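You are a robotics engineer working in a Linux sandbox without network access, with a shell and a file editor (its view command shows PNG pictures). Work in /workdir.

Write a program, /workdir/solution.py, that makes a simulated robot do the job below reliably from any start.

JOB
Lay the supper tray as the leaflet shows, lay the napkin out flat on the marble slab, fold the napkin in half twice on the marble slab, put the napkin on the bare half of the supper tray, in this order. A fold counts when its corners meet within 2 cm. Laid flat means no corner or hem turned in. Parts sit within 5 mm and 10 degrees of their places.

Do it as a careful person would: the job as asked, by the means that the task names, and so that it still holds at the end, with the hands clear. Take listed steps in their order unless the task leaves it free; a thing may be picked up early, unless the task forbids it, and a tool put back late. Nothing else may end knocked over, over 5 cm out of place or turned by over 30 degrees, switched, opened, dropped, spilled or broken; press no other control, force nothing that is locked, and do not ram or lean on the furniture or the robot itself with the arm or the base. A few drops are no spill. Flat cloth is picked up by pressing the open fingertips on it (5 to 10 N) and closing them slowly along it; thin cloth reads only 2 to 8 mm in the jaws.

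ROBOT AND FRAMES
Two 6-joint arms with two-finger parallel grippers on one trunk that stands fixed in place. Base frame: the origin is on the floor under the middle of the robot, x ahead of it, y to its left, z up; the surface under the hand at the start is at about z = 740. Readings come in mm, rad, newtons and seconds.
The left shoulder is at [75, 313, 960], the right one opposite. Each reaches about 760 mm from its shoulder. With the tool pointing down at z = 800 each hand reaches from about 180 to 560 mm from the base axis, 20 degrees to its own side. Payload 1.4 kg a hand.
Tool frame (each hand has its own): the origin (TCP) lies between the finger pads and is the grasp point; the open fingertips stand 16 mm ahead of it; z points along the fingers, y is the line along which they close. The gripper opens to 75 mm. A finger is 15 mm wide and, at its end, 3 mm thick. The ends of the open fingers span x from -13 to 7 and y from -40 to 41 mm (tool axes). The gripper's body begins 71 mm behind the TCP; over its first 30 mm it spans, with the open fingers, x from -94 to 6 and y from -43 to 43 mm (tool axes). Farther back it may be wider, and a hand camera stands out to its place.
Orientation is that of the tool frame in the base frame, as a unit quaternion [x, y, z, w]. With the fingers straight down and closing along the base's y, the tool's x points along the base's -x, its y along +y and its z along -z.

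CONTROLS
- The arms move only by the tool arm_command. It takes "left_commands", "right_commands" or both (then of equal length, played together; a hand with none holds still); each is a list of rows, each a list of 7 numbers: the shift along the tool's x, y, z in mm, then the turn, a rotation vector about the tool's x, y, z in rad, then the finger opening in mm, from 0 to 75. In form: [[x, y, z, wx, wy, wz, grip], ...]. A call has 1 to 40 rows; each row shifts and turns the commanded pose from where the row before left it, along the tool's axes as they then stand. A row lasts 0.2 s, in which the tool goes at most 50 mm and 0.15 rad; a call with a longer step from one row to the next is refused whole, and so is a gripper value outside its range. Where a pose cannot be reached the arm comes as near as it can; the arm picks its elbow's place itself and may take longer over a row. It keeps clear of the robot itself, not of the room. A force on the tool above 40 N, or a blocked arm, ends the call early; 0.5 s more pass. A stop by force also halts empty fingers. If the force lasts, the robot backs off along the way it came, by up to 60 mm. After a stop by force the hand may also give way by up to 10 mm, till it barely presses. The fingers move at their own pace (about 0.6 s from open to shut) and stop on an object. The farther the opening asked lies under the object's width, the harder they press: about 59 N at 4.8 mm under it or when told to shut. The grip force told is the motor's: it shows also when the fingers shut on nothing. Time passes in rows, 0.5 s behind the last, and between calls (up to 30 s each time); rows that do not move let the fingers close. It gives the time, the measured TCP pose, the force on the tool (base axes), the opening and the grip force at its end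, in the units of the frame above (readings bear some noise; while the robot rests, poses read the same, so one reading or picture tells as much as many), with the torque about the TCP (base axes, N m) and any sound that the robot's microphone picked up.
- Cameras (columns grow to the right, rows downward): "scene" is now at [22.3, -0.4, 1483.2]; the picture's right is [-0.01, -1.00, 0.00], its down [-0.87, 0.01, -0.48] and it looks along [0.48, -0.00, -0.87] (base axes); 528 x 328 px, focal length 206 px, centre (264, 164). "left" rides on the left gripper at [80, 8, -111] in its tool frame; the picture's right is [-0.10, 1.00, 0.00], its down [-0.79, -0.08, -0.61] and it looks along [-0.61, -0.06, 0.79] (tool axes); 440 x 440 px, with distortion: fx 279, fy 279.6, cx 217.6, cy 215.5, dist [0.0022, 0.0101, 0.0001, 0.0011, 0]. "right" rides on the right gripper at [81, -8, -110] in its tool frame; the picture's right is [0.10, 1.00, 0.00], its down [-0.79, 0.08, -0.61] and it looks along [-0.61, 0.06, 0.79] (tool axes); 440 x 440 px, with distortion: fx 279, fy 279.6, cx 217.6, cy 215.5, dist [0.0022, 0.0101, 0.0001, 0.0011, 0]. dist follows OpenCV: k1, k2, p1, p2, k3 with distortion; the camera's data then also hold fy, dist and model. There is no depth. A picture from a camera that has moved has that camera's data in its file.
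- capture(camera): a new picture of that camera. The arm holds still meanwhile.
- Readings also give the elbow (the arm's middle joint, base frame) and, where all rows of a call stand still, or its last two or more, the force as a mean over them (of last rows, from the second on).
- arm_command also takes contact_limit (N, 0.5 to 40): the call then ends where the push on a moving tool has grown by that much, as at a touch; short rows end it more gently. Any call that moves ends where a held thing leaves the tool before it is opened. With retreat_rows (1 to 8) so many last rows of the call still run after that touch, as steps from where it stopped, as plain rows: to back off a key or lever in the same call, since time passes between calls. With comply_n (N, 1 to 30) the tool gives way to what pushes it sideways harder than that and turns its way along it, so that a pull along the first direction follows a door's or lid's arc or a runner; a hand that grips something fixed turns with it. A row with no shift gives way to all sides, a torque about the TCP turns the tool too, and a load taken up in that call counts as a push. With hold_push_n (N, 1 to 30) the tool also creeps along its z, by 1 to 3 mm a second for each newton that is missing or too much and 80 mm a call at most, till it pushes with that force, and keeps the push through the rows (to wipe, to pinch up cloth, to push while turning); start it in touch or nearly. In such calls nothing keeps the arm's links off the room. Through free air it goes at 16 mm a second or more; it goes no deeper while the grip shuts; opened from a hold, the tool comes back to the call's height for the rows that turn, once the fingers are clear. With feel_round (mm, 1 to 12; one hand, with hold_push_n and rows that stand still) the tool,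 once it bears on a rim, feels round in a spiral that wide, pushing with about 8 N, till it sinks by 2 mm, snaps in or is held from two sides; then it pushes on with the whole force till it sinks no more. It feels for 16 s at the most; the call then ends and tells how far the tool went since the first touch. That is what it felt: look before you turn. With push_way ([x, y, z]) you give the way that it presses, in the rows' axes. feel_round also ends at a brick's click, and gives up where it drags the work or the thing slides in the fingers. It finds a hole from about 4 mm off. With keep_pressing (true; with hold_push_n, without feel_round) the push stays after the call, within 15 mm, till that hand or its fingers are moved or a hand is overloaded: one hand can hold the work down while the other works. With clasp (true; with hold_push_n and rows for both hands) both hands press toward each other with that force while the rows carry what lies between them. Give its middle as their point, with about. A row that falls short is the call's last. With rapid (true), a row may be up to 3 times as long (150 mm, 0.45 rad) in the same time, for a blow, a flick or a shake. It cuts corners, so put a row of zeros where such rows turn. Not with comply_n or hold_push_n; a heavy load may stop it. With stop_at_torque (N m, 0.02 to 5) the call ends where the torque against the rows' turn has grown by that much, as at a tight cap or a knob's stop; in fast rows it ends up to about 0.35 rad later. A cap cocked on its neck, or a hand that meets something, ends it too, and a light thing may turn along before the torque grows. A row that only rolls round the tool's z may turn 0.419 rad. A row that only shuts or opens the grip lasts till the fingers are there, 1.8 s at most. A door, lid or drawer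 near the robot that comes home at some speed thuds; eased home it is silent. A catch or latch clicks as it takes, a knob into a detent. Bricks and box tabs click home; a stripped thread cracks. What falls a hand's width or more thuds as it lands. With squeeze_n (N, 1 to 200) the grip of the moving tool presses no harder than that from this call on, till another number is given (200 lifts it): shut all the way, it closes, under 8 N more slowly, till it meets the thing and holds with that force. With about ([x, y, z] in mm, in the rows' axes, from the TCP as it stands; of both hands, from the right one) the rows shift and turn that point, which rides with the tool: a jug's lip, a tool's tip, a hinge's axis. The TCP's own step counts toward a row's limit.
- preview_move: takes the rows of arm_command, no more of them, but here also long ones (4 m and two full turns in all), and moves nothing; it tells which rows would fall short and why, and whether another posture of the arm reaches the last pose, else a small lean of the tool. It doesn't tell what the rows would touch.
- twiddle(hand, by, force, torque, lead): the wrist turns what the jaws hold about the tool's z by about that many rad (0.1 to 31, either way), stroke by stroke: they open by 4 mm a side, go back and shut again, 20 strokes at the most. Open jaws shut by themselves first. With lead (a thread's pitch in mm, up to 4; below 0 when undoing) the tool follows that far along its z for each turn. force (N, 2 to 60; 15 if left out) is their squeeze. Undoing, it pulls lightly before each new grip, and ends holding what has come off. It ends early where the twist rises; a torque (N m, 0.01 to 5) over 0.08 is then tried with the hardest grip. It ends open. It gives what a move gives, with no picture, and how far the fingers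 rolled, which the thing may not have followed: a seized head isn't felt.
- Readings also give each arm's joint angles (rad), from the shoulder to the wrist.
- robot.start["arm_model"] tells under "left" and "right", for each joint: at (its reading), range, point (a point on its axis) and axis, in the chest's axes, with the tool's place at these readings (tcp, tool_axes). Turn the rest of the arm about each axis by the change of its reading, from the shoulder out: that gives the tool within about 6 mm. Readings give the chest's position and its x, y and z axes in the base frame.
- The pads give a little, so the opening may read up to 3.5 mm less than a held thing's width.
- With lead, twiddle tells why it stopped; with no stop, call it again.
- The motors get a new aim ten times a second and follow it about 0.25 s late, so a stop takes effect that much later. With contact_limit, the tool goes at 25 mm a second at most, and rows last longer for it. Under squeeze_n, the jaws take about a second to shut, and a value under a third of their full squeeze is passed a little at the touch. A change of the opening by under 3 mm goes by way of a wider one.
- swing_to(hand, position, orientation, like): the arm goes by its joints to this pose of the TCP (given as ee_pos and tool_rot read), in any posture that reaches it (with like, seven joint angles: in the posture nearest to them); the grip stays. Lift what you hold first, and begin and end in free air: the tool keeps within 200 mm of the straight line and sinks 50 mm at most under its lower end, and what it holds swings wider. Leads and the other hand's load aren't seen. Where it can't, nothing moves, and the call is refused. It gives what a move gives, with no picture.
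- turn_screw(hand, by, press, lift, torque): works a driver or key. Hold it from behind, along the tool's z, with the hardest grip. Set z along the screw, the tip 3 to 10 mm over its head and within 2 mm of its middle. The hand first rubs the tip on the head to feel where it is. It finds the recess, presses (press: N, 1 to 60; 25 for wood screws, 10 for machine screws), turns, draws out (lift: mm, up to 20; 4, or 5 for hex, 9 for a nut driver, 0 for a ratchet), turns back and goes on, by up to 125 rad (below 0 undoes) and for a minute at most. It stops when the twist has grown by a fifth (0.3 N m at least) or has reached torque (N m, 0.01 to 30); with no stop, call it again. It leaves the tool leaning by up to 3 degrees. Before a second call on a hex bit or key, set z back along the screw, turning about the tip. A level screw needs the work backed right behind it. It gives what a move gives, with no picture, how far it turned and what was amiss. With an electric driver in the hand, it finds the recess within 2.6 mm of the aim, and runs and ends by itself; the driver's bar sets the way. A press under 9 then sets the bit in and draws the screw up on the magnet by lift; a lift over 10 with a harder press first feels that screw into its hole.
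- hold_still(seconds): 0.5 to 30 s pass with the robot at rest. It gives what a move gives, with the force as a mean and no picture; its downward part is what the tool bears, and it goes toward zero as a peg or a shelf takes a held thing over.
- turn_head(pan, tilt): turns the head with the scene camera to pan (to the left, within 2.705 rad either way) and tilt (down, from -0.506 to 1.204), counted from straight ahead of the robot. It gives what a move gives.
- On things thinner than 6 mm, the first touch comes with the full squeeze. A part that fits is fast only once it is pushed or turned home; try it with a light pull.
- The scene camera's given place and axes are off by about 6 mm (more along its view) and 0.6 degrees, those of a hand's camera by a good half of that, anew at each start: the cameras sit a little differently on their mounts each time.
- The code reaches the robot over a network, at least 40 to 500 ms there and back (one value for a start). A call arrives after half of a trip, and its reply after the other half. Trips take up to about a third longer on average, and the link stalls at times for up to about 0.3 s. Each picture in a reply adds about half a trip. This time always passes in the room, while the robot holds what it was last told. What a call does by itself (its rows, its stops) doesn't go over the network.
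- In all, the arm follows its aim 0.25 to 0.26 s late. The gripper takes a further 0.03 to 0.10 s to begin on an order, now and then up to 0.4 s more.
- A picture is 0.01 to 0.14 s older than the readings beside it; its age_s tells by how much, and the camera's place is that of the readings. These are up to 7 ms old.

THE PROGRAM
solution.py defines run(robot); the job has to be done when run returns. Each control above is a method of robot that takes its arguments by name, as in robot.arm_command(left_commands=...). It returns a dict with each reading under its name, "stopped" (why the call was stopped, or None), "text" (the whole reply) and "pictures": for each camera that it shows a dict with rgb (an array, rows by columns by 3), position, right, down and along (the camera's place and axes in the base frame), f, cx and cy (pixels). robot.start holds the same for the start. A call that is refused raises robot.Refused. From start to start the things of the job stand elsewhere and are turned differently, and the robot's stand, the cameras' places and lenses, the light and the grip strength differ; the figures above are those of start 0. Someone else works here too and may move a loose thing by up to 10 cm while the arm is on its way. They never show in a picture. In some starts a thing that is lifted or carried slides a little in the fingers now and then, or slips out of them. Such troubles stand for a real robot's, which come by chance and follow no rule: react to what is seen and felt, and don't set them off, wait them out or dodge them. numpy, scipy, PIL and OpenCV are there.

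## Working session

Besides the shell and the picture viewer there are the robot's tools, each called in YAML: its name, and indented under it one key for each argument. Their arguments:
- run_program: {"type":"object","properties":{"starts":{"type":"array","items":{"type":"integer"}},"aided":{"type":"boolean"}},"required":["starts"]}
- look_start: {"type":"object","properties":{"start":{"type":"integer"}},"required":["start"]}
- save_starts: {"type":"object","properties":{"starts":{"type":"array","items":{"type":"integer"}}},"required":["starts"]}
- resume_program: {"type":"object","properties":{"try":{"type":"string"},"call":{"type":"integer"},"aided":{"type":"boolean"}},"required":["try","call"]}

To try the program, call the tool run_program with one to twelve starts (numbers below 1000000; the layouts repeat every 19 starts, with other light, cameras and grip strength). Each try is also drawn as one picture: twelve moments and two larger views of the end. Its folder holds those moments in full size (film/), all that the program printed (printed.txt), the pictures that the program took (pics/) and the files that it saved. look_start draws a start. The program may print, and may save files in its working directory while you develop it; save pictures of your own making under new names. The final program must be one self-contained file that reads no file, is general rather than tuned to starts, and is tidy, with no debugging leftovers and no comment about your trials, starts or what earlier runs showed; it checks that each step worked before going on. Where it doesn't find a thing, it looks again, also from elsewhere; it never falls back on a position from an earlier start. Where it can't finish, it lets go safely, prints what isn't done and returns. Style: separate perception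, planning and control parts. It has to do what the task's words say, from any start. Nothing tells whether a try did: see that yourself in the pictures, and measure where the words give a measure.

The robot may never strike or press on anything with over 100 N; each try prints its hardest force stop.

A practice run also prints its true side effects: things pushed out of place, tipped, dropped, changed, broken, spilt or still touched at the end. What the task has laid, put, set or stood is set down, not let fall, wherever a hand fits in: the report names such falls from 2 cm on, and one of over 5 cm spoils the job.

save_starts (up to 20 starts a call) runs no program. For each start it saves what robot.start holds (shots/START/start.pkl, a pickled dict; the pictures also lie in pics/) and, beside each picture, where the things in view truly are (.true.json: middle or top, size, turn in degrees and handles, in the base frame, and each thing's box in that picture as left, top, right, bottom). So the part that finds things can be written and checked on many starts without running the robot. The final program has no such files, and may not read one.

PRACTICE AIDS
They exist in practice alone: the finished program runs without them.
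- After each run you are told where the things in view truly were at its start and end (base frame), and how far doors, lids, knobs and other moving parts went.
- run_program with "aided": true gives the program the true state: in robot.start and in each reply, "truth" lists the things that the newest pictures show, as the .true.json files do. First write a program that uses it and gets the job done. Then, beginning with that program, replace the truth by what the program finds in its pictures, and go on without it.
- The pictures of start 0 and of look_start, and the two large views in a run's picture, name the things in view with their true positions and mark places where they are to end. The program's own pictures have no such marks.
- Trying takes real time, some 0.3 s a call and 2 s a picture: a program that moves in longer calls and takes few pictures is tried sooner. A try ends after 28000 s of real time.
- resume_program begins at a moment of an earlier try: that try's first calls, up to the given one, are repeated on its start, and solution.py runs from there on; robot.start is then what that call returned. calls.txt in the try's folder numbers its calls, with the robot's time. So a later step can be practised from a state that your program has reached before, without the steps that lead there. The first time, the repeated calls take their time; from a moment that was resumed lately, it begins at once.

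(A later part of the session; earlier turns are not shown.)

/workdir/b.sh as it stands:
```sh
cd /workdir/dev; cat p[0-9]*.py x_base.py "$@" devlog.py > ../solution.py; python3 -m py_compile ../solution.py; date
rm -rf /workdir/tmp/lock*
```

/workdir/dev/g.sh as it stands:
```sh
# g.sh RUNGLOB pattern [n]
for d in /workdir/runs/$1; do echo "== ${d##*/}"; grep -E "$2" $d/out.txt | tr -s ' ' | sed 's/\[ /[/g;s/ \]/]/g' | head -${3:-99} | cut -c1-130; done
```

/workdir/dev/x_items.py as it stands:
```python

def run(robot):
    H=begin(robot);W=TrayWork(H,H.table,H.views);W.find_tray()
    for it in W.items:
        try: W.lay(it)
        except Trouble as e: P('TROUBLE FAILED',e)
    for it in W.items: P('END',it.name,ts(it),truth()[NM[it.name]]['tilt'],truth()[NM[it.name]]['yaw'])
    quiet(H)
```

```bash
cd /workdir && cat dev/p4_planning.py dev/p5_a_itemplan.py dev/p6_control.py
```

```text
# ======================================================================================
# Planning: paths
# ======================================================================================

BODY = [Box([0, 0, 822], [175, 498, 56]), Box([0, 0, 1200], [45, 55, 400])]    # the robot's deck and mast, with a margin
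ARM_GAP = 20.0      # the robot keeps its links this far apart


def clearance(middles, radii, solids):
    """Least distance from each set of balls to any of the solids."""
    return np.min([(solid.distance(middles) - radii).min(-1) for solid in solids] + [np.full(middles.shape[:-2], 99.0)], 0)


def gap_between(first, first_radii, second, second_radii):
    return (norm(first[..., :, None, :] - second[..., None, :, :]) - first_radii[:, None] - second_radii).min((-1, -2))


def arm_clearance(model, q, opening, solids, load=None):
    """Room around the arm; only the fingers may come down to the table. Balls stand for the other arm."""
    rest, hand = slice(FINGER_BALLS.stop - 6, None), slice(FINGER_BALLS.stop - 6, HAND_BALLS.stop)
    middles, radii = model.balls(q, opening, true=False)
    own = gap_between(middles[..., hand, :], radii[hand], middles[..., UPPER_ARM_BALLS, :], radii[UPPER_ARM_BALLS])
    body = clearance(middles[..., :-2, :], radii[:-2], BODY + [s for s in solids if isinstance(s, Balls)])
    middles, radii = model.balls(q, opening)
    table = (middles[..., rest, 2] - radii[rest]).min(-1) - TABLE_Z
    around = clearance(middles[..., :-2, :], radii[:-2], [s for s in solids if not isinstance(s, Balls)])
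    if load:
        place, axes = model.pose(q)
        carried = place[..., None, :] + load.middles @ np.swapaxes(axes, -1, -2)
        around = np.minimum(around, clearance(carried, load.radii, BODY + solids))
    return np.min([own - ARM_GAP + 5, body, table, around], 0)


def arm_solid(model, q, opening):
    middles, radii = model.balls(q, opening, true=False)
    return Balls(middles, radii + ARM_GAP - 5)


def pose_line(start, end, step):
    """Poses along a straight line; the steps are measured at the fingertips."""
    tips = [place + axes @ TIPS for place, axes in (start, end)]
    spin = turn_vector(start[1].T @ end[1])
    count = int(max(norm(tips[1] - tips[0]), 150 * norm(spin)) / step) + 1
    share = np.arange(1, count + 1)[:, None] / count
    axes = start[1] @ turn(spin * share)
    return tips[0] + (tips[1] - tips[0]) * share - axes @ TIPS, axes


def straight_path(model, q, poses, step):
    path = [q]
    for pose in poses:
        more, good = model.solve(*pose_line(model.pose(path[-1]), pose, step), spare=0)
        if not good[-1] or good.mean() < 0.6:
            raise Trouble("a straight move is out of reach")
        path += list(more[good])
    return path[1:]


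def joint_path(model, stops, step):
    path = []
    for start, end in zip(stops, stops[1:]):
        places, axes = model.pose(np.linspace(start, end, 6))
        spins = turn_vector(np.swapaxes(axes[:-1], 1, 2) @ axes[1:])
        length = 5 * max(norm(np.diff(places, axis=0)).max(), 330 * norm(spins).max())
        path += list(np.linspace(start, end, int(length / step) + 2)[1:])


def free_path(model, start, end, room, step, margin=12.0):
    """A path that keeps the margin, by way of higher poses if need be. room(q) gives the clearance."""
    ends, axes = model.pose(np.array([start, end]))
    limits = room(np.array([start, end])) - 1.5

    def free(q):
        needed = (limits + 0.1 * norm(model.pose(q)[0][:, None] - ends)).min(1)
        return room(q) >= np.minimum(margin, needed)

    if limits[1] < -8:
        raise Trouble("the goal of a move is taken up")
    if free(joint_path(model, [start, end], 15)).all():
        return list(joint_path(model, [start, end], step))
    which, up, back = combinations([0, 1], [0, 40, 90, 150], [0, 50, 110])
    raised = ends[which] + np.outer(up, UP) - back[:, None] * way(model.kin.bearing(ends[which])), axes[which]
    bearing, radius, roll = combinations(np.radians(np.arange(-100, 101, 20)), [260, 360], [-1.3, 0, 1.3])
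    high = at_height(model.kin.base + radius[:, None] * way(bearing), 970), tool_axes(bearing + roll)
    q, good = model.solve(*[np.concatenate(part) for part in zip(raised, high)])
    stops = np.vstack([start, end, q[good][free(q[good])]])
    lengths = np.abs((stops[:, None] - stops) * [1.3, 1.3, 1, 1, 1, 1]).max(-1) + 0.05
    checked = set()
    for _ in range(400):
        before = dijkstra(lengths, indices=1, return_predecessors=True)[1]
        if before[0] < 0:
            break
        route = [0]
        while route[-1] != 1:
            route.append(before[route[-1]])
        for a, b in set(zip(route, route[1:])) - checked:
            if not free(joint_path(model, stops[[a, b]], 15)).all():
                lengths[a, b] = lengths[b, a] = 0
                break
            checked.add((a, b))
        else:
            return list(joint_path(model, stops[route], step))
    raise Trouble("no free path")


def plan_view(example, now, points, unseen, distance, room):
    """Motor angles, best first, from which the camera sees many of the unseen points steeply, and what each sees."""
    model, middle = example.model, points[unseen].mean(0)
    yaw, tilt, aside, far, row = combinations(np.radians(np.arange(0, 360, 20.0)), np.radians(np.arange(-30, 46, 15.0)),
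                                              [-0.4, 0, 0.4], distance * np.array([0.85, 1, 1.2]), [-0.45, -0.25])
    offset, mount = model.mount()
    axes = about(way(yaw), aside) @ tool_axes(yaw, tilt)
    rays = apply(axes @ mount, unit(np.c_[0 * row, row, 1 + 0 * row]))
    q, good = model.solve(middle - far[:, None] * rays - axes @ offset, axes)
    q, far = q[good], far[good]
    place, axes = model.camera(q)
    rays = points - place[:, None]
    steep = -rays[..., 2] / norm(rays)
    frame = np.pad(example.free(14)[14:-14, 14:-14], 14)
    sees = (sample(frame, example.pixels(rays @ axes)) > 0) & (steep > 0.55)
    merit = (sees * steep)[:, unseen].mean(1) + 0.2 * (sees * steep).mean(1)
    order = np.argsort(0.07 * np.abs(q - now).max(1) + 0.2 * np.abs(far / distance - 1) - merit)[:300]
    order = order[room(q[order]) > 14]
    return q[order], sees[order]


# ======================================================================================
# Planning: hands on the items
# ======================================================================================

HOVER = 70.0


def ways_to_hold(item):
    """Poses of the tool in the item's axes, but for a spin about its z, and a cost for each."""
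    rank, slant, depth = combinations(range(len(item.grips)), np.radians(np.arange(-150, 151, 7.5)), [0, 7, 12])
    axes = tool_axes(0 * slant, slant)
    places = np.outer(np.take(item.grips, rank), UP) - apply(axes, np.c_[depth / 3 - 3, 0 * depth, depth])
    return (places, axes), 0.05 * rank + (depth / 15) ** 3


def hold_options(model, item, pose, holds, opening, solids):
    """For each hold on the item at this pose: the cost of its best spin, and the motor angles from hovering down."""
    angles = np.arange(0, 360, 7.5) if item.stands else np.add.outer([0, 180], [-10, -5, 0, 5, 10]).ravel()
    spins = pose[1] @ about(UP, np.radians(angles))
    places, axes = pose[0] + apply(spins, holds[0][:, None]), spins @ holds[1][:, None]
    costs, stops = np.full(axes.shape[:2], np.inf), np.zeros(axes.shape[:2] + (3, 6))
    chosen = np.argwhere((np.abs(axes[..., 2, 1]) < 0.72) & (axes[..., 2, 2] < -0.5))
    places, axes = places[tuple(chosen.T)], axes[tuple(chosen.T)]
    rise = unit(UP - axes[:, 2, 1:2] * axes[..., 1])
    q, good = model.solve(places[:, None] + rise[:, None] * np.c_[[HOVER, 25, 0]], axes[:, None])
    q, axes, chosen = q[good.all(1)], axes[good.all(1)], tuple(chosen[good.all(1)].T)
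    if len(q):
        near = [Box([400, 0, TABLE_Z - 53], [900, 1500, 50])]
        near += [solid for solid in solids if solid.distance(pose[0]) < (420 if max(solid.half) > 200 else 190)]
        room = arm_clearance(model, q, opening, near).min(1)
        strain = np.maximum(0.3 - np.minimum(q - model.kin.low, model.kin.high - q), 0).sum(2).max(1)
        costs[chosen] = (np.where(room > 2.5, np.maximum(12 - room, 0) / 12, np.inf) + strain + 0.05 * q[:, -1, 5] ** 2
                         + 1.5 * np.maximum(0.9 - q[:, -1, 2], 0) + 2 * np.abs(axes[:, 2, 1]) + 1.5 * (1 + axes[:, 2, 2]))
        stops[chosen] = q
    best = np.arange(len(costs)), costs.argmin(1)
    return costs[best], stops[best]


def plan_transfer(models, item, goal, resting_places, solids):
    """The first leg of the cheapest way to the goal, on which the item may be set down and taken anew.

    Gives the arm's number, the opening, the motor angles for taking the item, and the pose to set it down in."""
    holds, hold_costs = ways_to_hold(item)
    openings = np.minimum(2 * item.radius + np.array([22, 10]), 75)
    standing = [(spot - item.ends[0] * UP, np.eye(3)) for spot in resting_places if item.stands]
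    lying_down = [(spot + (item.radius if item.stands else 5) * UP, lying(yaw))
                  for spot in resting_places[:3] for yaw in np.arange(8) * np.pi / 4]
    poses, costs = [], []
    for more, enough in (([item.pose, goal], 2.2), (standing, 6), (lying_down[:8], 6), (lying_down[8:], np.inf)):
        costs += [[[hold_options(model, item, pose, holds, opening, solids)[0] + 0.5 * narrow
                    for narrow, opening in enumerate(openings[:1] if poses else openings)] for model in models] for pose in more]
        poses += more
        least = np.array([np.min(cost, 1) for cost in costs])
        legs = least[:, None] + least + hold_costs + 1
        lengths, following = dijkstra(legs.min((2, 3)), indices=1, return_predecessors=True)
        if lengths[0] < enough:
            arm, hold = np.unravel_index(legs[0, following[0]].argmin(), legs.shape[2:])
            opening = openings[np.argmin(costs[0][arm], 0)[hold]]
            return arm, opening, hold_options(models[arm], item, item.pose, holds, opening, solids)[1][hold], poses[following[0]]
    raise Trouble(f"the {item.name} can't be taken where it is")


def plan_setting_down(model, item, held, target, solids):
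    """Motor angles from hovering down, for an item whose pose in the tool's axes is held; it may lean a little."""
    leans = np.radians([0, -3, 3, -7, 7])
    axes = held[1].T @ about([0, 1, 0], leans)
    costs, stops = hold_options(model, item, target, (-axes @ held[0], axes), 2 * item.radius + 8, solids)
    if np.isinf(costs).all():
        raise Trouble(f"the {item.name} can't be set down as it is held")
    return stops[(costs + 15 * np.abs(leans)).argmin()]


def plan_close_view(model, now, point, earlier, screens, room):
    """Motor angles for a close, slanting look at a point, from another side than the earlier views."""
    yaw, tilt, aside, far = combinations(np.radians(np.arange(0, 360, 15.0)), np.radians(np.arange(-30, 46, 10.0)),
                                         [-0.5, -0.25, 0, 0.25, 0.5], [215, 250, 300])
    offset, mount = model.mount()
    axes = about(way(yaw), aside) @ tool_axes(yaw, tilt)
    rays = axes @ mount @ unit([0, -0.35, 1])
    q, good = model.solve(point - far[:, None] * rays - axes @ offset, axes)
    q, rays = q[good], rays[good]
    cost = np.abs(np.arcsin(-rays[:, 2]) - 1) + far[good] / 300 + 0.1 * np.abs(q - now).max(1)
    cost += sum(2 * np.maximum(0.7 - norm(rays - unit(point - view.place)), 0) for view in earlier)
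    cost += 0.5 * (clearance(point - rays[:, None] * np.arange(40, 140, 20)[:, None], 15, screens) < 0)
    q = q[np.argsort(cost)[:400]]
    return q[room(q) > 14]


# ======================================================================================
# Control: one arm
# ======================================================================================

class Arm:
    """Moves one arm along paths of motor angles, making up for the joints' friction."""

    STIFFNESS = np.array([80.0, 80, 80, 12, 10, 10])    # N m per rad

    def __init__(self, robot, side):
        self.robot, self.side, self.model = robot, side, ArmModel(robot.start, side)
        self.wear = np.ones(6)      # this arm's friction as a share of the usual one
        self.q, self.lag, self.sense = self.model.kin.at, np.zeros(6), np.zeros(6)
        self.commanded, self.grip, self.load, self.weight = None, 75.0, None, 0.0
        self.read(robot.start)
        self.aim = self.q

    def read(self, reply, path=()):
        for q in [*path, np.array(reply[f"{self.side}_joint angles"])[JOINTS]]:
            self.lag, self.q = np.clip(self.lag + q - self.q, -ArmModel.BACKLASH, ArmModel.BACKLASH), q
        self.opening = reply[f"{self.side}_opening"]
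        self.force = np.array(reply.get(f"{self.side}_mean force", reply[f"{self.side}_wrist_force"]))
        self.stopped = reply.get("stopped")

    def pose(self):
        return self.model.pose(self.q - self.lag)

    def tips(self):
        """Where the fingertips are meant to be."""
        place, axes = self.model.pose(self.aim)
        return place + axes @ TIPS

    def holds(self):
        return self.grip == 0 and self.opening > 0.4

    def miss(self):
        return self.pose()[0] - self.model.pose(self.aim)[0]

    def axes(self):
        return self.model.pose(self.aim)[1]

    def line(self, offset, step):
        place, axes = self.model.pose(self.aim)
        return straight_path(self.model, self.aim, [(place + offset, axes)], step)

    def trailing(self, q):
        """How far each joint trails its command by friction, and how far it sags; both grow with the reach."""
        place, axes, points, joint_axes = self.model.kin.chain(q)
        links = np.diff([*points[1:4], place + axes @ [-35, 0, -110]], axis=0)
        levers = np.r_[1, links @ way(self.model.kin.bearing(points[3])) / 300]
        friction = [0.45, levers @ [0.78, 1.06, 0.46, 0.77], levers @ [0.44, 0, 0.76, 0.4], 1.24, 1.17, 0.98]
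        sag = np.radians([0, levers @ [0.3, 0.2, -0.16, -0.42], 0.2, 0, 0, 0])
        sag += np.cross(joint_axes, (place - points) / 1000) @ (-self.weight * UP) / self.STIFFNESS
        return self.wear * np.radians(np.maximum(friction, 0.4)), sag

    def pressing(self, path, force):
        """Commands under which the fingertips slide along a path and press down with that force."""
        commands, moved = [], np.zeros(6)
        for before, q in zip([path[0], *path], path):
            place, axes, points, joint_axes = self.model.chain(q)
            bend = np.cross(joint_axes, (place + axes @ TIPS - points) / 1000) @ (-force * UP) / self.STIFFNESS
            friction, moved = self.trailing(q)[0], np.clip(moved + (q - before) / 0.006, -2, 2)
            sense = np.clip(np.clip(2 * bend / friction, -1, 1) * [0, 1, 1, 1, 1, 0] + moved, -1, 1)
            commands.append(q + bend + 0.75 * sense * friction)
        return commands

    def look(self):
        picture = self.robot.capture(camera=self.side)["pictures"][self.side]
        return View(picture, self.model, self.q - self.lag, self.opening)

    def sync(self):
        """Sets the commanded pose, which is unknown at the start and after a stop, to the measured one."""
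        kin = self.model.kin
        self.aim = np.clip(self.q, kin.low, kin.high)
        place, axes = self.commanded = kin.pose(self.aim)
        try:
            self.read(self.robot.swing_to(hand=self.side, position=place.tolist(),
                                          orientation=Rotation.from_matrix(axes).as_quat().tolist(),
                                          like=np.insert(self.aim, 2, 0.0).tolist()))
            return True
        except self.robot.Refused:
            return False

    def rows(self, commands, grips):
        rows = []
        for q, grip in zip(commands, grips):
            (start, start_axes), (end, end_axes) = self.commanded, self.model.kin.pose(q)
            spin = turn_vector(start_axes.T @ end_axes)
            count = int(max(np.linalg.norm(end - start) / 49, np.linalg.norm(spin) / 0.147)) + 1
            for step in range(count):
                shift = (start_axes @ turn(spin * step / count)).T @ (end - start) / count
                rows.append([*shift.tolist(), *(spin / count).tolist(), float(grip)])
            self.commanded = end, end_axes
        return rows

    def leading(self, path):
        """Commands for a path: each joint's command leads by its friction, and rests at the end."""
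        commands, self.sense = [], np.zeros(6)
        for before, q in zip([self.q - self.lag, *path], path):
            self.sense = np.clip(self.sense + (q - before) / 0.003, -1, 1)
            friction, sag = self.trailing(q)
            commands.append(q - sag + self.sense * (0.92 * friction + ArmModel.BACKLASH))
        return commands + [commands[-1], path[-1] - sag]

    def learn(self):
        """After a move through free air: what the joints fell short by tells of their friction."""
        short = self.sense * (self.aim - self.q + self.lag) / self.trailing(self.q)[0] - 0.08 * np.abs(self.sense)
        self.wear = np.clip(self.wear + 0.06 * np.clip(short, -0.3, 0.3), 0.6, 1.5)

    def send(self, commands, grips=None, **options):
        return drive({self: commands}, grips, lead=False, **options)

    def set_grip(self, openings):
        """Moves the fingers through these openings while the arm stands still."""
        self.grip = float(openings[-1])
        self.read(self.robot.arm_command(**{f"{self.side}_commands": [[0.0] * 6 + [float(o)] for o in openings]}))
        if self.stopped:
            self.commanded, self.aim = None, self.q

    def follow(self, path, grips=None, **options):
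        return drive({self: path}, grips, **options)

    def settle(self, tolerance=1.2, tries=4):
        """Nudges the joints until the hand is at its aim."""
        self.nudge(lambda q: self.aim if norm(self.miss()) > tolerance else None, tries)

    def steer(self, point, goal):
        """Nudges the wrist alone until a point, given in the tool's axes, is right above the goal."""
        def wanted(q):
            place, axes, points, joint_axes = self.model.chain(q)
            place = place + axes @ point
            turns = np.linalg.solve(np.cross(joint_axes, place - points)[3:5, :2].T, (goal - place)[:2])
            return q + np.r_[0, 0, 0, np.clip(turns, -0.04, 0.04), 0] if norm((goal - place)[:2]) > 0.7 else None

        self.nudge(wanted, 5)
        self.aim = self.q - self.lag

    def nudge(self, wanted, tries):
        """Gives the joints short pushes toward wanted(q), harder ones where they stick, until that is None."""
        lead, (friction, sag), aim = np.full(6, 0.85), self.trailing(self.aim), self.aim
        for _ in range(tries):
            before, goal = self.q, wanted(self.q - self.lag)
            if goal is None:
                break
            miss = goal - self.q + self.lag
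            side = np.sign(miss) * (np.abs(miss) > [0.0012, 0.0012, 0.0015, 0.0015, 0.002, 0.008])
            self.send([goal - sag + side * (lead * friction + ArmModel.BACKLASH)] * 2 + [goal - sag])
            self.aim, left = aim, (goal - self.q + self.lag) * side
            lead = np.clip(lead + np.where(np.abs(self.q - before) < 0.0012, 0.17 * np.abs(side), left / friction), 0.3, 2)


def drive(paths, grips=None, lead=True, **options):
    """Plays equally long paths on one arm or both; tells whether they ran to their end."""
    rows, known = {}, {}
    for arm, path in paths.items():
        known[arm] = arm.commanded is not None or arm.sync()
        commands = np.clip(arm.leading(path) if lead else path, arm.model.kin.low, arm.model.kin.high)
        openings = np.atleast_1d(arm.grip if grips is None else grips)
        rows[arm] = arm.rows(commands, np.pad(openings, (0, len(commands) - len(openings)), "edge"))
        arm.grip, arm.aim = float(openings[-1]), path[-1]
    length = max(map(len, rows.values()))
    for arm in rows:
        rows[arm] += [[0.0] * 6 + [arm.grip]] * (length - len(rows[arm]))
    done = True
    for first in range(0, length, 40):
        reply = arm.robot.arm_command(**{f"{a.side}_commands": rows[a][first:first + 40] for a in rows}, **options)
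        for arm, path in paths.items():
            arm.read(reply, path[:-1] if lead else ())
            if reply["stopped"] or f"{arm.side} hand out of reach" in reply["text"]:
                arm.aim, known[arm], done = arm.q, False, False
        if not done:
            break
    for arm in paths:
        if not known[arm]:
            arm.commanded = None
    return done
```

```bash
cd /workdir && cat dev/p7_hands.py; sh b.sh x_items.py
```

```text
# ======================================================================================
# Control: both arms among the things on the table
# ======================================================================================

class Hands:
    """Both arms; they keep clear of each other and of the solids."""

    LOW_THINGS = Box([400, 0, TABLE_Z], [900, 1500, 40])    # a hand that travels stays above this

    def __init__(self, robot):
        self.robot = robot
        self.both = self.left, self.right = [Arm(robot, "left"), Arm(robot, "right")]
        self.solids = []

    def other(self, arm):
        return self.right if arm is self.left else self.left

    def obstacles(self, arms):
        return [*self.solids, *[arm_solid(a.model, a.q, a.opening) for a in self.both if a not in arms]]

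    def room(self, arm, opening, alone=False):
        solids = [self.LOW_THINGS, *self.obstacles(self.both if alone else [arm])]
        return lambda q: arm_clearance(arm.model, q, opening, solids, arm.load)

    def travel(self, arm, q, grip=None, step=40, make_way=True):
        """Goes to motor angles through free air; the other arm makes way if it must."""
        opening = max(arm.opening, grip or 0)
        for _ in range(3):
            try:
                path = free_path(arm.model, arm.aim, q, self.room(arm, opening), step)
            except Trouble:
                if not make_way:
                    raise
                self.park(self.other(arm))
                path = free_path(arm.model, arm.aim, q, self.room(arm, opening), step)
            if arm.follow(path, grip):
                return arm.learn()
            if arm.stopped:
                break
        raise Trouble("an arm was stopped on its way")

    def polar(self, arm, bearing, radius, z, roll=0, tilt=0):
        """Motor angles for a pose given from the arm's own base, in degrees."""
        bearing, roll, tilt = np.radians([bearing, roll, tilt])
        q, _ = arm.model.solve(at_height(arm.model.kin.base + radius * way(bearing), z), tool_axes(bearing + roll, tilt))
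        return np.clip(q, arm.model.kin.low, arm.model.kin.high)

    def park(self, arm):
        q = self.polar(arm, 45 if arm is self.left else -20, 280, 975)
        if np.abs(q - arm.aim).max() > 0.02:
            self.travel(arm, q, make_way=False)

    def look_at(self, arm, points, distance, grip=None, most=3):
        """Pictures that together show the points."""
        unseen, views = np.ones(len(points), bool), []
        opening = arm.opening if grip is None else grip
        example = View(self.robot.start["pictures"][arm.side], arm.model, arm.q, opening)
        while unseen.any() and len(views) < most:
            q, sees = plan_view(example, arm.aim, points, unseen, distance, self.room(arm, opening, alone=True))
            if not len(q) or not sees[0, unseen].any():
                break
            self.travel(arm, q[0], grip)
            views.append(arm.look())
            unseen &= ~sees[0]
        if not views:
            raise Trouble("a place can't be looked at")
        return views

    def nearer_first(self, point):
        return sorted(self.both, key=lambda arm: norm((point - arm.model.kin.base)[:2]))

    def look_over(self, low, high):
        """Pictures of the table within these bounds, each part by the nearer arm."""
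        points, views = Grid(low, high, 50).points().reshape(-1, 3), []
        for arm, side in zip(self.both, (points[:, 1] >= 0, points[:, 1] < 0)):
            if side.any():
                self.park(self.other(arm))
                views += self.look_at(arm, points[side], 380, 0, 7)
        return views

    def look_closely(self, point, screens):
        """Two pictures of a point from different sides."""
        views = []
        for arm in self.nearer_first(point):
            self.park(self.other(arm))
            while len(views) < 2:
                q = plan_close_view(arm.model, arm.aim, point, views, screens, self.room(arm, 75))
                if not len(q):
                    break
                self.travel(arm, q[0], 75)
                views.append(arm.look())
            if views:
                return views
        raise Trouble("a place can't be looked at")

    @staticmethod
    def move_straight(arm, pose, step):
        if not arm.follow(straight_path(arm.model, arm.aim, [pose], step)):
            raise Trouble("a hand was stopped")

    def shift(self, arms, offset, step):
        if not drive({arm: arm.line(offset, step) for arm in arms}):
            raise Trouble("a hand was stopped")

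    def carry(self, arms, stations, step, grips=None):
        """Takes the fingertips through stations: a point and wanted axes for each hand."""
        paths = plan_carry([a.model for a in arms], [a.aim for a in arms], stations, self.obstacles(arms), step)
        if not drive(dict(zip(arms, paths)), grips):
            raise Trouble("the napkin slipped, or a hand was stopped")

    def glide(self, arms, offsets, step, grips=None):
        self.carry(arms, [[(arm.tips() + offset, arm.axes()) for arm in arms] for offset in offsets], step, grips)

    def plan_touches(self, arms, wishes, track, weight=3.0):
        return plan_touches([arm.model for arm in arms], wishes, track, self.obstacles(self.both), weight)

    def rub(self, arms, plan, force):
        """Presses the fingertips down and takes them along a planned track."""
        stops, openings = plan
        grips = np.linspace(openings[0], openings[-1], int(np.ptp(openings) / 4.5) + 3)
        self.travel(arms[0], stops[0][0], grips[0])
        if len(arms) == 2:
            try:
                self.travel(arms[1], stops[1][0], grips[0], make_way=False)
            except Trouble:
                self.travel(arms[1], stops[1][0], grips[0])
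                self.travel(arms[0], stops[0][0], grips[0], make_way=False)
        if not drive({arm: np.linspace(q[0], q[1], 4)[1:] for arm, q in zip(arms, stops)}):
            raise Trouble("a hand was stopped")
        commands = {}
        for arm, q in zip(arms, stops):
            arm.settle(1.5, 2)
            down = arm.leading(np.linspace(q[1], q[2], 4)[1:])[:-2]
            along = arm.pressing(resample(q[2:], np.abs(openings - openings[0]), len(grips)), force)
            commands[arm] = down + [(down[-1] + along[0]) / 2] + along[:1] * 2 + along + along[-1:] * 3 + [q[-1]]
        drive(commands, np.r_[[grips[0]] * 6, grips], lead=False)

    def pinch(self, arms, plan, force=8.0):
        """Gives where the fingertips hold the cloth, and their axes."""
        self.rub(arms, plan, force)
        self.shift(arms, 12 * UP, 6)
        if not all(arm.holds() for arm in arms):
            raise Trouble("the fingers closed on nothing")
        return at_height([arm.tips() for arm in arms], TABLE_Z), [arm.axes() for arm in arms]

    def let_go(self, arms, ahead, height=9.0, length=40.0, pull=0.0):
        """Pulls on, opens and sweeps the held hem forward with the hind finger, so that it falls flat."""
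        held = [(at_height(arm.tips(), TABLE_Z + height + 13 * abs(arm.axes()[2, 1])), arm.axes()) for arm in arms]
        for distances, grips in (([15], [0] * int(pull / 4) + [7, 14, 20, 26]), ([26, length], 26)):
            for arm in arms:
                arm.settle(2.5, 2)
            self.carry(arms, [[(point + (pull + d) * ahead, axes) for point, axes in held] for d in distances], 4, grips)
        self.glide(arms, [25 * UP, 60 * UP - 25 * ahead], 12)

    def smooth(self, arms, wishes, track=STROKE):
        """One fingertip pins the cloth while the other strokes away from it and lays over what stands up."""
        self.rub(arms, self.plan_touches(arms, [(*wish, None) for wish in wishes], track, 6), 5)
        self.glide(arms, [20 * UP, 55 * UP - 20 * wishes[0][1]], 12)
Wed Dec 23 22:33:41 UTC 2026
```

run_program:
  starts: [0,1,2,3,8,9,11,13,15,16]
  aided: true

```text
start 0: the program ran to its end; ended at 448 s after 245 calls; force stops 0; side effects: none; picture: runs/032_start0/film.png
truly, at the start (base frame, mm): pudding cup middle [442.0, 354.0, 767.0], turned -177.0 degrees; cream bottle middle [333.0, 588.0, 780.0], turned 135.0 degrees; cinnamon shaker middle [347.0, 428.0, 779.0], turned 28.0 degrees; pudding spoon middle [240.0, 473.0, 765.0], turned -90.0 degrees; napkin middle [332.0, 163.0, 758.0], its own corners [[353.0, 241.0, 741.0], [363.0, 116.0, 741.0], [297.0, 61.0, 741.0], [220.0, 209.0, 741.0]], 32% lying open; marble slab top [365.0, 180.0, 740.0], turned -90.0 degrees; bare half of the supper tray top [286.0, -150.0, 748.0], turned -90.0 degrees; supper tray middle [350.0, -150.0, 752.0], turned -90.0 degrees; serving board middle [335.0, 470.0, 750.0], turned -90.0 degrees; supper tray leaflet middle [678.0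, 159.0, 873.0], turned -100.0 degrees
truly, at the end (base frame, mm): pudding cup middle [472.0, -85.0, 775.0], turned 131.0 degrees; cream bottle middle [478.0, -159.0, 788.0], turned 23.0 degrees; cinnamon shaker middle [477.0, -224.0, 777.0], turned -136.0 degrees; pudding spoon middle [415.0, -141.0, 762.0], turned -89.0 degrees; napkin middle [332.0, 163.0, 758.0], its own corners [[353.0, 241.0, 741.0], [363.0, 116.0, 741.0], [297.0, 61.0, 741.0], [220.0, 209.0, 741.0]], 32% lying open; marble slab top [365.0, 180.0, 740.0], turned -90.0 degrees; bare half of the supper tray top [286.0, -150.0, 748.0], turned -90.0 degrees
truly, parts that move: left lid clip turns from 0 (shut) to 70 (open) degrees: 70 at the start, 70 to 70 on the way, 70 at the end; little cooker dial turns from 0 (shut) to 180 (open) degrees: 0 at the start, 0 to 0 on the way, 0 at the end
real time 551 cpu 33

start 1: the program ran to its end; ended at 474 s after 233 calls; force stops 0; side effects: none; picture: runs/032_start1/film.png
truly, at the start (base frame, mm): pudding cup middle [477.0, 576.0, 773.0], turned 139.0 degrees; cream bottle middle [296.0, 362.0, 780.0], turned 69.0 degrees; cinnamon shaker middle [365.0, 348.0, 769.0], turned -90.0 degrees; pudding spoon middle [300.0, 492.0, 765.0], turned -93.0 degrees; napkin middle [382.0, 163.0, 758.0], its own corners [[403.0, 241.0, 741.0], [413.0, 116.0, 741.0], [347.0, 61.0, 741.0], [270.0, 209.0, 741.0]], 32% lying open; marble slab top [415.0, 180.0, 740.0], turned -90.0 degrees; bare half of the supper tray top [336.0, -150.0, 748.0], turned -90.0 degrees; supper tray middle [400.0, -150.0, 752.0], turned -90.0 degrees; serving board middle [395.0, 483.0, 750.0], turned -93.0 degrees
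truly, at the end (base frame, mm): pudding cup middle [522.0, -84.0, 775.0], turned 19.0 degrees; cream bottle middle [528.0, -158.0, 788.0], turned -44.0 degrees; cinnamon shaker middle [527.0, -223.0, 777.0], turned 119.0 degrees; pudding spoon middle [464.0, -140.0, 762.0], turned -89.0 degrees; napkin middle [382.0, 163.0, 758.0], its own corners [[403.0, 241.0, 741.0], [413.0, 116.0, 741.0], [347.0, 61.0, 741.0], [270.0, 209.0, 741.0]], 32% lying open; bare half of the supper tray top [336.0, -150.0, 748.0], turned -90.0 degrees
truly, parts that move: left lid clip turns from 0 (shut) to 70 (open) degrees: 70 at the start, 70 to 70 on the way, 70 at the end; little cooker dial turns from 0 (shut) to 180 (open) degrees: 0 at the start, 0 to 0 on the way, 0 at the end
real time 552 cpu 33

start 2: the program ran to its end; ended at 387 s after 214 calls; force stops 0; side effects: none; picture: runs/032_start2/film.png
truly, at the start (base frame, mm): pudding cup middle [500.0, 589.0, 767.0], turned 71.0 degrees; cream bottle middle [296.0, 707.0, 790.0], turned -2.0 degrees; cinnamon shaker middle [398.0, 712.0, 769.0], turned -132.0 degrees; pudding spoon middle [220.0, 666.0, 765.0], turned -108.0 degrees; napkin middle [332.0, 313.0, 758.0], its own corners [[353.0, 391.0, 741.0], [363.0, 266.0, 741.0], [297.0, 211.0, 741.0], [220.0, 359.0, 741.0]], 32% lying open; marble slab top [365.0, 330.0, 740.0], turned -90.0 degrees; bare half of the supper tray top [286.0, 0.0, 748.0], turned -90.0 degrees; supper tray middle [350.0, 0.0, 752.0], turned -90.0 degrees; serving board middle [309.0, 633.0, 750.0], turned -108.0 degrees
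truly, at the end (base frame, mm): pudding cup middle [472.0, 67.0, 775.0], turned 75.0 degrees; cream bottle middle [478.0, -9.0, 788.0], turned -96.0 degrees; cinnamon shaker middle [476.0, -74.0, 777.0], turned 97.0 degrees; pudding spoon middle [415.0, 9.0, 762.0], turned -91.0 degrees; napkin middle [332.0, 313.0, 758.0], its own corners [[353.0, 391.0, 741.0], [363.0, 266.0, 741.0], [297.0, 211.0, 741.0], [220.0, 359.0, 741.0]], 32% lying open; bare half of the supper tray top [286.0, 0.0, 748.0], turned -90.0 degrees
truly, parts that move: left lid clip turns from 0 (shut) to 70 (open) degrees: 70 at the start, 70 to 70 on the way, 70 at the end; right lid clip turns from 0 (shut) to 70 (open) degrees: 70 at the start, 70 to 70 on the way, 70 at the end; little cooker dial turns from 0 (shut) to 180 (open) degrees: 0 at the start, 0 to 0 on the way, 0 at the end
real time 492 cpu 32

start 3: the program ran to its end; ended at 511 s after 264 calls; force stops 0; side effects: none; picture: runs/032_start3/film.png
truly, at the start (base frame, mm): pudding cup middle [571.0, 608.0, 767.0], turned 56.0 degrees; cream bottle middle [408.0, 746.0, 759.0], turned -171.0 degrees; cinnamon shaker middle [337.0, 726.0, 755.0], turned 12.0 degrees; pudding spoon middle [305.0, 595.0, 765.0], turned -79.0 degrees; napkin middle [382.0, 313.0, 758.0], its own corners [[403.0, 391.0, 741.0], [413.0, 266.0, 741.0], [347.0, 211.0, 741.0], [270.0, 359.0, 741.0]], 32% lying open; marble slab top [415.0, 330.0, 740.0], turned -90.0 degrees; bare half of the supper tray top [336.0, 0.0, 748.0], turned -90.0 degrees; supper tray middle [400.0, 0.0, 752.0], turned -90.0 degrees; serving board middle [399.0, 609.0, 750.0], turned -79.0 degrees
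truly, at the end (base frame, mm): pudding cup middle [523.0, 65.0, 775.0], turned -4.0 degrees; cream bottle middle [528.0, -7.0, 788.0], turned 131.0 degrees; cinnamon shaker middle [527.0, -73.0, 777.0], turned -116.0 degrees; pudding spoon middle [464.0, 12.0, 762.0], turned -89.0 degrees; napkin middle [382.0, 313.0, 758.0], its own corners [[403.0, 391.0, 741.0], [413.0, 266.0, 741.0], [347.0, 211.0, 741.0], [270.0, 359.0, 741.0]], 32% lying open; bare half of the supper tray top [336.0, 0.0, 748.0], turned -90.0 degrees
truly, parts that move: left lid clip turns from 0 (shut) to 70 (open) degrees: 70 at the start, 70 to 70 on the way, 70 at the end; right lid clip turns from 0 (shut) to 70 (open) degrees: 70 at the start, 70 to 70 on the way, 70 at the end; little cooker dial turns from 0 (shut) to 180 (open) degrees: 0 at the start, 0 to 0 on the way, 0 at the end
real time 607 cpu 40

start 8: the program ran to its end; ended at 590 s after 341 calls; force stops 0; side effects: none; picture: runs/032_start8/film.png
truly, at the start (base frame, mm): pudding cup middle [359.0, 544.0, 767.0], turned 29.0 degrees; cinnamon shaker middle [448.0, 400.0, 779.0], turned -92.0 degrees; pudding spoon middle [258.0, 385.0, 765.0], turned -85.0 degrees; napkin middle [332.0, 113.0, 758.0], its own corners [[353.0, 191.0, 741.0], [363.0, 66.0, 741.0], [297.0, 11.0, 741.0], [220.0, 159.0, 741.0]], 32% lying open; bare half of the supper tray top [286.0, -200.0, 748.0], turned -90.0 degrees; supper tray middle [350.0, -200.0, 752.0], turned -90.0 degrees; serving board middle [352.0, 391.0, 750.0], turned -85.0 degrees
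truly, at the end (base frame, mm): pudding cup middle [473.0, -133.0, 775.0], turned -84.0 degrees; cream bottle middle [478.0, -208.0, 788.0], turned 179.0 degrees; cinnamon shaker middle [478.0, -274.0, 777.0], turned 104.0 degrees; pudding spoon middle [413.0, -190.0, 762.0], turned -90.0 degrees; napkin middle [332.0, 113.0, 758.0], its own corners [[353.0, 191.0, 741.0], [363.0, 66.0, 741.0], [297.0, 11.0, 741.0], [220.0, 159.0, 741.0]], 32% lying open
truly, parts that move: left lid clip turns from 0 (shut) to 70 (open) degrees: 70 at the start, 70 to 70 on the way, 70 at the end
real time 747 cpu 41

start 9: the program ran to its end; ended at 618 s after 289 calls; force stops 0; side effects: none; picture: runs/032_start9/film.png
truly, at the start (base frame, mm): pudding cup middle [438.0, 676.0, 767.0], turned 165.0 degrees; cream bottle middle [680.0, 415.0, 759.0], turned 176.0 degrees; cinnamon shaker middle [485.0, 430.0, 755.0], turned -3.0 degrees; pudding spoon middle [347.0, 563.0, 765.0], turned -91.0 degrees; napkin middle [432.0, 263.0, 758.0], its own corners [[453.0, 341.0, 741.0], [463.0, 216.0, 741.0], [396.0, 161.0, 741.0], [319.0, 309.0, 741.0]], 32% lying open; marble slab top [465.0, 280.0, 740.0], turned -90.0 degrees; bare half of the supper tray top [386.0, -50.0, 748.0], turned -90.0 degrees; supper tray middle [450.0, -50.0, 752.0], turned -90.0 degrees; serving board middle [442.0, 558.0, 750.0], turned -91.0 degrees
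truly, at the end (base frame, mm): pudding cup middle [572.0, 16.0, 775.0], turned 90.0 degrees; cream bottle middle [578.0, -59.0, 788.0], turned -57.0 degrees; cinnamon shaker middle [576.0, -124.0, 777.0], turned 130.0 degrees; pudding spoon middle [513.0, -42.0, 762.0], turned -90.0 degrees; napkin middle [432.0, 263.0, 758.0], its own corners [[453.0, 341.0, 741.0], [463.0, 216.0, 741.0], [396.0, 161.0, 741.0], [319.0, 309.0, 741.0]], 32% lying open; bare half of the supper tray top [386.0, -50.0, 748.0], turned -90.0 degrees
truly, parts that move: left lid clip turns from 0 (shut) to 70 (open) degrees: 70 at the start, 70 to 70 on the way, 70 at the end; little cooker dial turns from 0 (shut) to 180 (open) degrees: 0 at the start, 0 to 0 on the way, 0 at the end; right lid clip turns from 0 (shut) to 70 (open) degrees: 70 at the start, 70 to 70 on the way, 70 at the end
real time 716 cpu 47

start 11: the program ran to its end; ended at 701 s after 397 calls; force stops 0; side effects: none; picture: runs/032_start11/film.png
truly, at the start (base frame, mm): pudding cup middle [420.0, 357.0, 767.0], turned 3.0 degrees; cream bottle middle [449.0, 534.0, 790.0], turned -136.0 degrees; cinnamon shaker middle [380.0, 345.0, 755.0], turned -173.0 degrees; pudding spoon middle [290.0, 473.0, 765.0], turned -90.0 degrees; napkin middle [382.0, 163.0, 758.0], its own corners [[403.0, 241.0, 741.0], [413.0, 116.0, 741.0], [347.0, 61.0, 741.0], [270.0, 209.0, 741.0]], 32% lying open; marble slab top [415.0, 180.0, 740.0], turned -90.0 degrees; bare half of the supper tray top [336.0, -150.0, 748.0], turned -90.0 degrees; supper tray middle [400.0, -150.0, 752.0], turned -90.0 degrees; serving board middle [385.0, 470.0, 750.0], turned -90.0 degrees
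truly, at the end (base frame, mm): pudding cup middle [522.0, -84.0, 775.0], turned -143.0 degrees; cream bottle middle [529.0, -158.0, 788.0], turned 126.0 degrees; cinnamon shaker middle [511.0, -190.0, 767.0], turned 72.0 degrees; pudding spoon middle [465.0, -142.0, 762.0], turned -90.0 degrees; napkin middle [382.0, 163.0, 758.0], its own corners [[403.0, 241.0, 741.0], [413.0, 116.0, 741.0], [347.0, 61.0, 741.0], [270.0, 209.0, 741.0]], 32% lying open; marble slab top [415.0, 180.0, 740.0], turned -90.0 degrees; bare half of the supper tray top [336.0, -150.0, 748.0], turned -90.0 degrees
truly, parts that move: left lid clip turns from 0 (shut) to 70 (open) degrees: 70 at the start, 70 to 70 on the way, 70 at the end; little cooker dial turns from 0 (shut) to 180 (open) degrees: 0 at the start, 0 to 0 on the way, 0 at the end
real time 873 cpu 85

start 13: the program ran to its end; ended at 431 s after 235 calls; force stops 0; side effects: none; picture: runs/032_start13/film.png
truly, at the start (base frame, mm): pudding cup middle [396.0, 541.0, 777.0], turned 153.0 degrees; cream bottle middle [331.0, 447.0, 790.0], turned 67.0 degrees; cinnamon shaker middle [176.0, 541.0, 769.0], turned 83.0 degrees; pudding spoon middle [244.0, 503.0, 765.0], turned -87.0 degrees; napkin middle [332.0, 213.0, 758.0], its own corners [[353.0, 291.0, 741.0], [363.0, 166.0, 741.0], [297.0, 111.0, 741.0], [220.0, 259.0, 741.0]], 32% lying open; marble slab top [365.0, 230.0, 740.0], turned -90.0 degrees; bare half of the supper tray top [286.0, -100.0, 748.0], turned -90.0 degrees; supper tray middle [350.0, -100.0, 752.0], turned -90.0 degrees; serving board middle [339.0, 504.0, 750.0], turned -87.0 degrees; supper tray leaflet middle [689.0, 282.0, 873.0], turned -96.0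 degrees
truly, at the end (base frame, mm): pudding cup middle [471.0, -34.0, 775.0], turned 78.0 degrees; cream bottle middle [478.0, -109.0, 788.0], turned -16.0 degrees; cinnamon shaker middle [478.0, -172.0, 777.0], turned 142.0 degrees; pudding spoon middle [414.0, -93.0, 762.0], turned -91.0 degrees; napkin middle [332.0, 213.0, 758.0], its own corners [[353.0, 291.0, 741.0], [363.0, 166.0, 741.0], [297.0, 111.0, 741.0], [220.0, 259.0, 741.0]], 32% lying open; bare half of the supper tray top [286.0, -100.0, 748.0], turned -90.0 degrees
truly, parts that move: left lid clip turns from 0 (shut) to 70 (open) degrees: 70 at the start, 70 to 70 on the way, 70 at the end; little cooker dial turns from 0 (shut) to 180 (open) degrees: 0 at the start, 0 to 0 on the way, 0 at the end
real time 488 cpu 35

start 15: the program ran to its end; ended at 475 s after 239 calls; force stops 0; side effects: none; picture: runs/032_start15/film.png
truly, at the start (base frame, mm): pudding cup middle [411.0, 411.0, 773.0], turned -178.0 degrees; cream bottle middle [351.0, 653.0, 759.0], turned -8.0 degrees; cinnamon shaker middle [379.0, 508.0, 779.0], turned 56.0 degrees; pudding spoon middle [249.0, 541.0, 765.0], turned -99.0 degrees; napkin middle [332.0, 213.0, 758.0], its own corners [[353.0, 291.0, 741.0], [363.0, 166.0, 741.0], [297.0, 111.0, 741.0], [219.0, 259.0, 741.0]], 32% lying open; bare half of the supper tray top [286.0, -100.0, 748.0], turned -90.0 degrees; serving board middle [342.0, 522.0, 750.0], turned -99.0 degrees; supper tray middle [350.0, -100.0, 752.0], turned -90.0 degrees
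truly, at the end (base frame, mm): cream bottle middle [476.0, -109.0, 788.0], turned -28.0 degrees; cinnamon shaker middle [477.0, -173.0, 777.0], turned -124.0 degrees; pudding spoon middle [414.0, -90.0, 762.0], turned -90.0 degrees; napkin middle [332.0, 213.0, 758.0], its own corners [[353.0, 291.0, 741.0], [363.0, 166.0, 741.0], [297.0, 111.0, 741.0], [219.0, 259.0, 741.0]], 32% lying open; bare half of the supper tray top [286.0, -100.0, 748.0], turned -90.0 degrees
truly, parts that move: left lid clip turns from 0 (shut) to 70 (open) degrees: 70 at the start, 70 to 70 on the way, 70 at the end; little cooker dial turns from 0 (shut) to 180 (open) degrees: 0 at the start, 0 to 0 on the way, 0 at the end
real time 552 cpu 37

start 16: the program ran to its end; ended at 597 s after 365 calls; force stops 0; side effects: none; picture: runs/032_start16/film.png
truly, at the start (base frame, mm): pudding cup middle [194.0, 518.0, 767.0], turned 136.0 degrees; cream bottle middle [409.0, 434.0, 790.0], turned 99.0 degrees; cinnamon shaker middle [399.0, 339.0, 769.0], turned -159.0 degrees; pudding spoon middle [267.0, 491.0, 765.0], turned -84.0 degrees; napkin middle [382.0, 163.0, 758.0], its own corners [[403.0, 241.0, 741.0], [413.0, 116.0, 741.0], [347.0, 61.0, 741.0], [270.0, 209.0, 741.0]], 32% lying open; marble slab top [415.0, 180.0, 740.0], turned -90.0 degrees; bare half of the supper tray top [336.0, -150.0, 748.0], turned -90.0 degrees; serving board middle [362.0, 498.0, 750.0], turned -84.0 degrees; supper tray middle [400.0, -150.0, 752.0], turned -90.0 degrees
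truly, at the end (base frame, mm): pudding cup middle [523.0, -83.0, 775.0], turned 99.0 degrees; cream bottle middle [527.0, -157.0, 788.0], turned 17.0 degrees; cinnamon shaker middle [526.0, -222.0, 777.0], turned 60.0 degrees; pudding spoon middle [464.0, -142.0, 762.0], turned -91.0 degrees; napkin middle [382.0, 163.0, 758.0], its own corners [[403.0, 241.0, 741.0], [413.0, 116.0, 741.0], [347.0, 61.0, 741.0], [270.0, 209.0, 741.0]], 32% lying open; marble slab top [415.0, 180.0, 740.0], turned -90.0 degrees; bare half of the supper tray top [336.0, -150.0, 748.0], turned -90.0 degrees
truly, parts that move: left lid clip turns from 0 (shut) to 70 (open) degrees: 70 at the start, 70 to 70 on the way, 70 at the end; little cooker dial turns from 0 (shut) to 180 (open) degrees: 0 at the start, 0 to 0 on the way, 0 at the end
real time 756 cpu 44
```

```bash
cd /workdir; sh dev/g.sh '032_*' 'TROUBLE|END|SLID' | cut -c1-150
```

```text
== 032_start0
55 held SLID err [0.5 -4.5 -2.] tilt 0/0 [1. 0.5 13.7] -29.0
85 held SLID err [3.9 -2.6 -1.9] tilt 2/0 [-2.6 -0.2 12.3] -37.0
119 held SLID err [3.5 -3.6 -3.1] tilt 2/0 [-4.5 0.4 10.3] -6.0
243 END cup [-0.3 -0.2 -0.5] 0 131.0
243 END bottle [0.8 -0.6 0.] 0 23.0
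243 END shaker [-0.1 -0.9 0.] 0 -136.0
243 END spoon [1.2 0.5 -1.] 0 -89.0
== 032_start1
143 held SLID err [2.4 -1.2 -1.9] tilt 2/0 [-5. 0.7 8.4] -6.0
164 held SLID err [0.8 1.8 -3.5] tilt 1/0 [-2.8 0.7 9.9] -7.0
231 END cup [-0.3 0.8 -0.5] 0 19.0
231 END bottle [0.8 0.4 0.] 0 -44.0
231 END shaker [-0.1 0.1 0.] 0 119.0
231 END spoon [0.2 1.5 -1.] 0 -89.0
== 032_start11
130 held SLID err [-3. 4.3 2.9] tilt 7/1 [8.3 -1.8 3.1] -41.0
135 TROUBLE the cup doesn't go into its holder [None, None]
256 held SLID err [-0.6 0.6 -11.] tilt 98/89 [4.1 0.7 18.8] 40.0
260 seat SLID seen [1.5 2.2 16.9] true [0.9 -5.9 32.] q 0.44 [-5.6 -1.5 27.5] 28.0
284 TROUBLE the fingers missed the shaker [None, None]
292 TROUBLE the shaker can't be taken where it is [None, None]
300 TROUBLE the shaker can't be taken where it is [None, None]
308 TROUBLE the shaker can't be taken where it is [None, None]
316 TROUBLE the shaker can't be taken where it is [None, None]
324 TROUBLE the shaker can't be taken where it is [None, None]
332 TROUBLE the shaker can't be taken where it is [None, None]
336 TROUBLE FAILED the shaker is not in its place: the shaker can't be taken where it is
350 held SLID err [2.8 -2.1 4.2] tilt 100/11 [5.8 -0.3 17.1] -52.0
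395 END cup [-0.3 0.8 -0.5] 0 -143.0
395 END bottle [1.8 0.4 0.] 0 126.0
395 END shaker [-16.1 33.1 -10.] 100 72.0
395 END spoon [0.7 -0.5 -1.] 0 -90.0
== 032_start13
87 TROUBLE a hand was stopped [None, None]
139 held SLID err [1.3 1.2 -3.3] tilt 1/0 [-4.7 0.3 11.6] 0.0
233 END cup [-1.3 0.8 -0.5] 0 78.0
233 END bottle [0.8 -0.6 0.] 0 -16.0
233 END shaker [0.9 1.1 0.] 0 142.0
233 END spoon [-0.8 -1.5 -1.] 0 -91.0
== 032_start15
198 held SLID err [-1.6 3.5 -1.] tilt 89/1 [2.1 -0.4 15.7] -58.0
237 END cup [0.7 0.8 -0.5] 0 -139.0
237 END bottle [-1.2 -0.6 0.] 0 -28.0
237 END shaker [-0.1 0.1 0.] 0 -124.0
237 END spoon [-0.3 1.5 -1.] 0 -90.0
== 032_start16
115 held SLID err [1.1 -3.2 -1.3] tilt 3/0 [-0.4 -0.3 9.] -39.0
159 held SLID err [1.3 -2.6 -2.7] tilt 1/0 [-4.6 0.4 10.3] -7.0
181 seat SLID seen [0.6 -8.8 69.] true [-0.1 -7.9 71.] q 0.59 [-3.3 0.5 9.5] -7.0
217 TROUBLE the spoon can't be set down as it is held [None, None]
328 TROUBLE the spoon doesn't go into its holder [None, None]
346 held SLID err [1.7 2.7 -3.5] tilt 83/5 [-1. 0.6 16.] -57.0
363 END cup [0.7 1.8 -0.5] 0 99.0
363 END bottle [-0.2 1.4 0.] 0 17.0
363 END shaker [-1.1 1.1 0.] 0 60.0
363 END spoon [-0.8 -0.5 -1.] 0 -91.0
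== 032_start2
76 held SLID err [-3.6 10.9 2.3] tilt 87/90 [10.8 -0.4 12.6] -44.0
212 END cup [-0.3 1.8 -0.5] 0 75.0
212 END bottle [0.8 -0.6 0.] 0 -96.0
212 END shaker [-1.1 -0.9 0.] 0 97.0
212 END spoon [0.2 0.5 -1.] 0 -91.0
== 032_start3
114 TROUBLE the tray has been moved [None, None]
262 END cup [0.7 -0.2 -0.5] 0 -4.0
262 END bottle [0.8 1.4 0.] 0 131.0
262 END shaker [-0.1 0.1 0.] 0 -116.0
262 END spoon [0.2 3.5 -1.] 0 -89.0
== 032_start8
137 TROUBLE the cup doesn't go into its holder [None, None]
236 held SLID err [-0.2 1.7 -1.5] tilt 2/0 [-5.9 0.7 9.7] -6.0
339 END cup [0.7 1.8 -0.5] 0 -84.0
339 END bottle [0.8 0.4 0.] 0 179.0
339 END shaker [0.9 -0.9 0.] 0 104.0
339 END spoon [-1.3 1.5 -1.] 0 -90.0
== 032_start9
195 held SLID err [3.4 -6.2 -5.] tilt 102/98 [-6.2 -1.9 15.5] 34.0
200 TROUBLE the shaker can't be set down as it is held [None, None]
287 END cup [-0.3 0.8 -0.5] 0 90.0
287 END bottle [0.8 -0.6 0.] 0 -57.0
287 END shaker [-1.1 -0.9 0.] 0 130.0
287 END spoon [-1.3 -0.5 -1.] 0 -90.0
```

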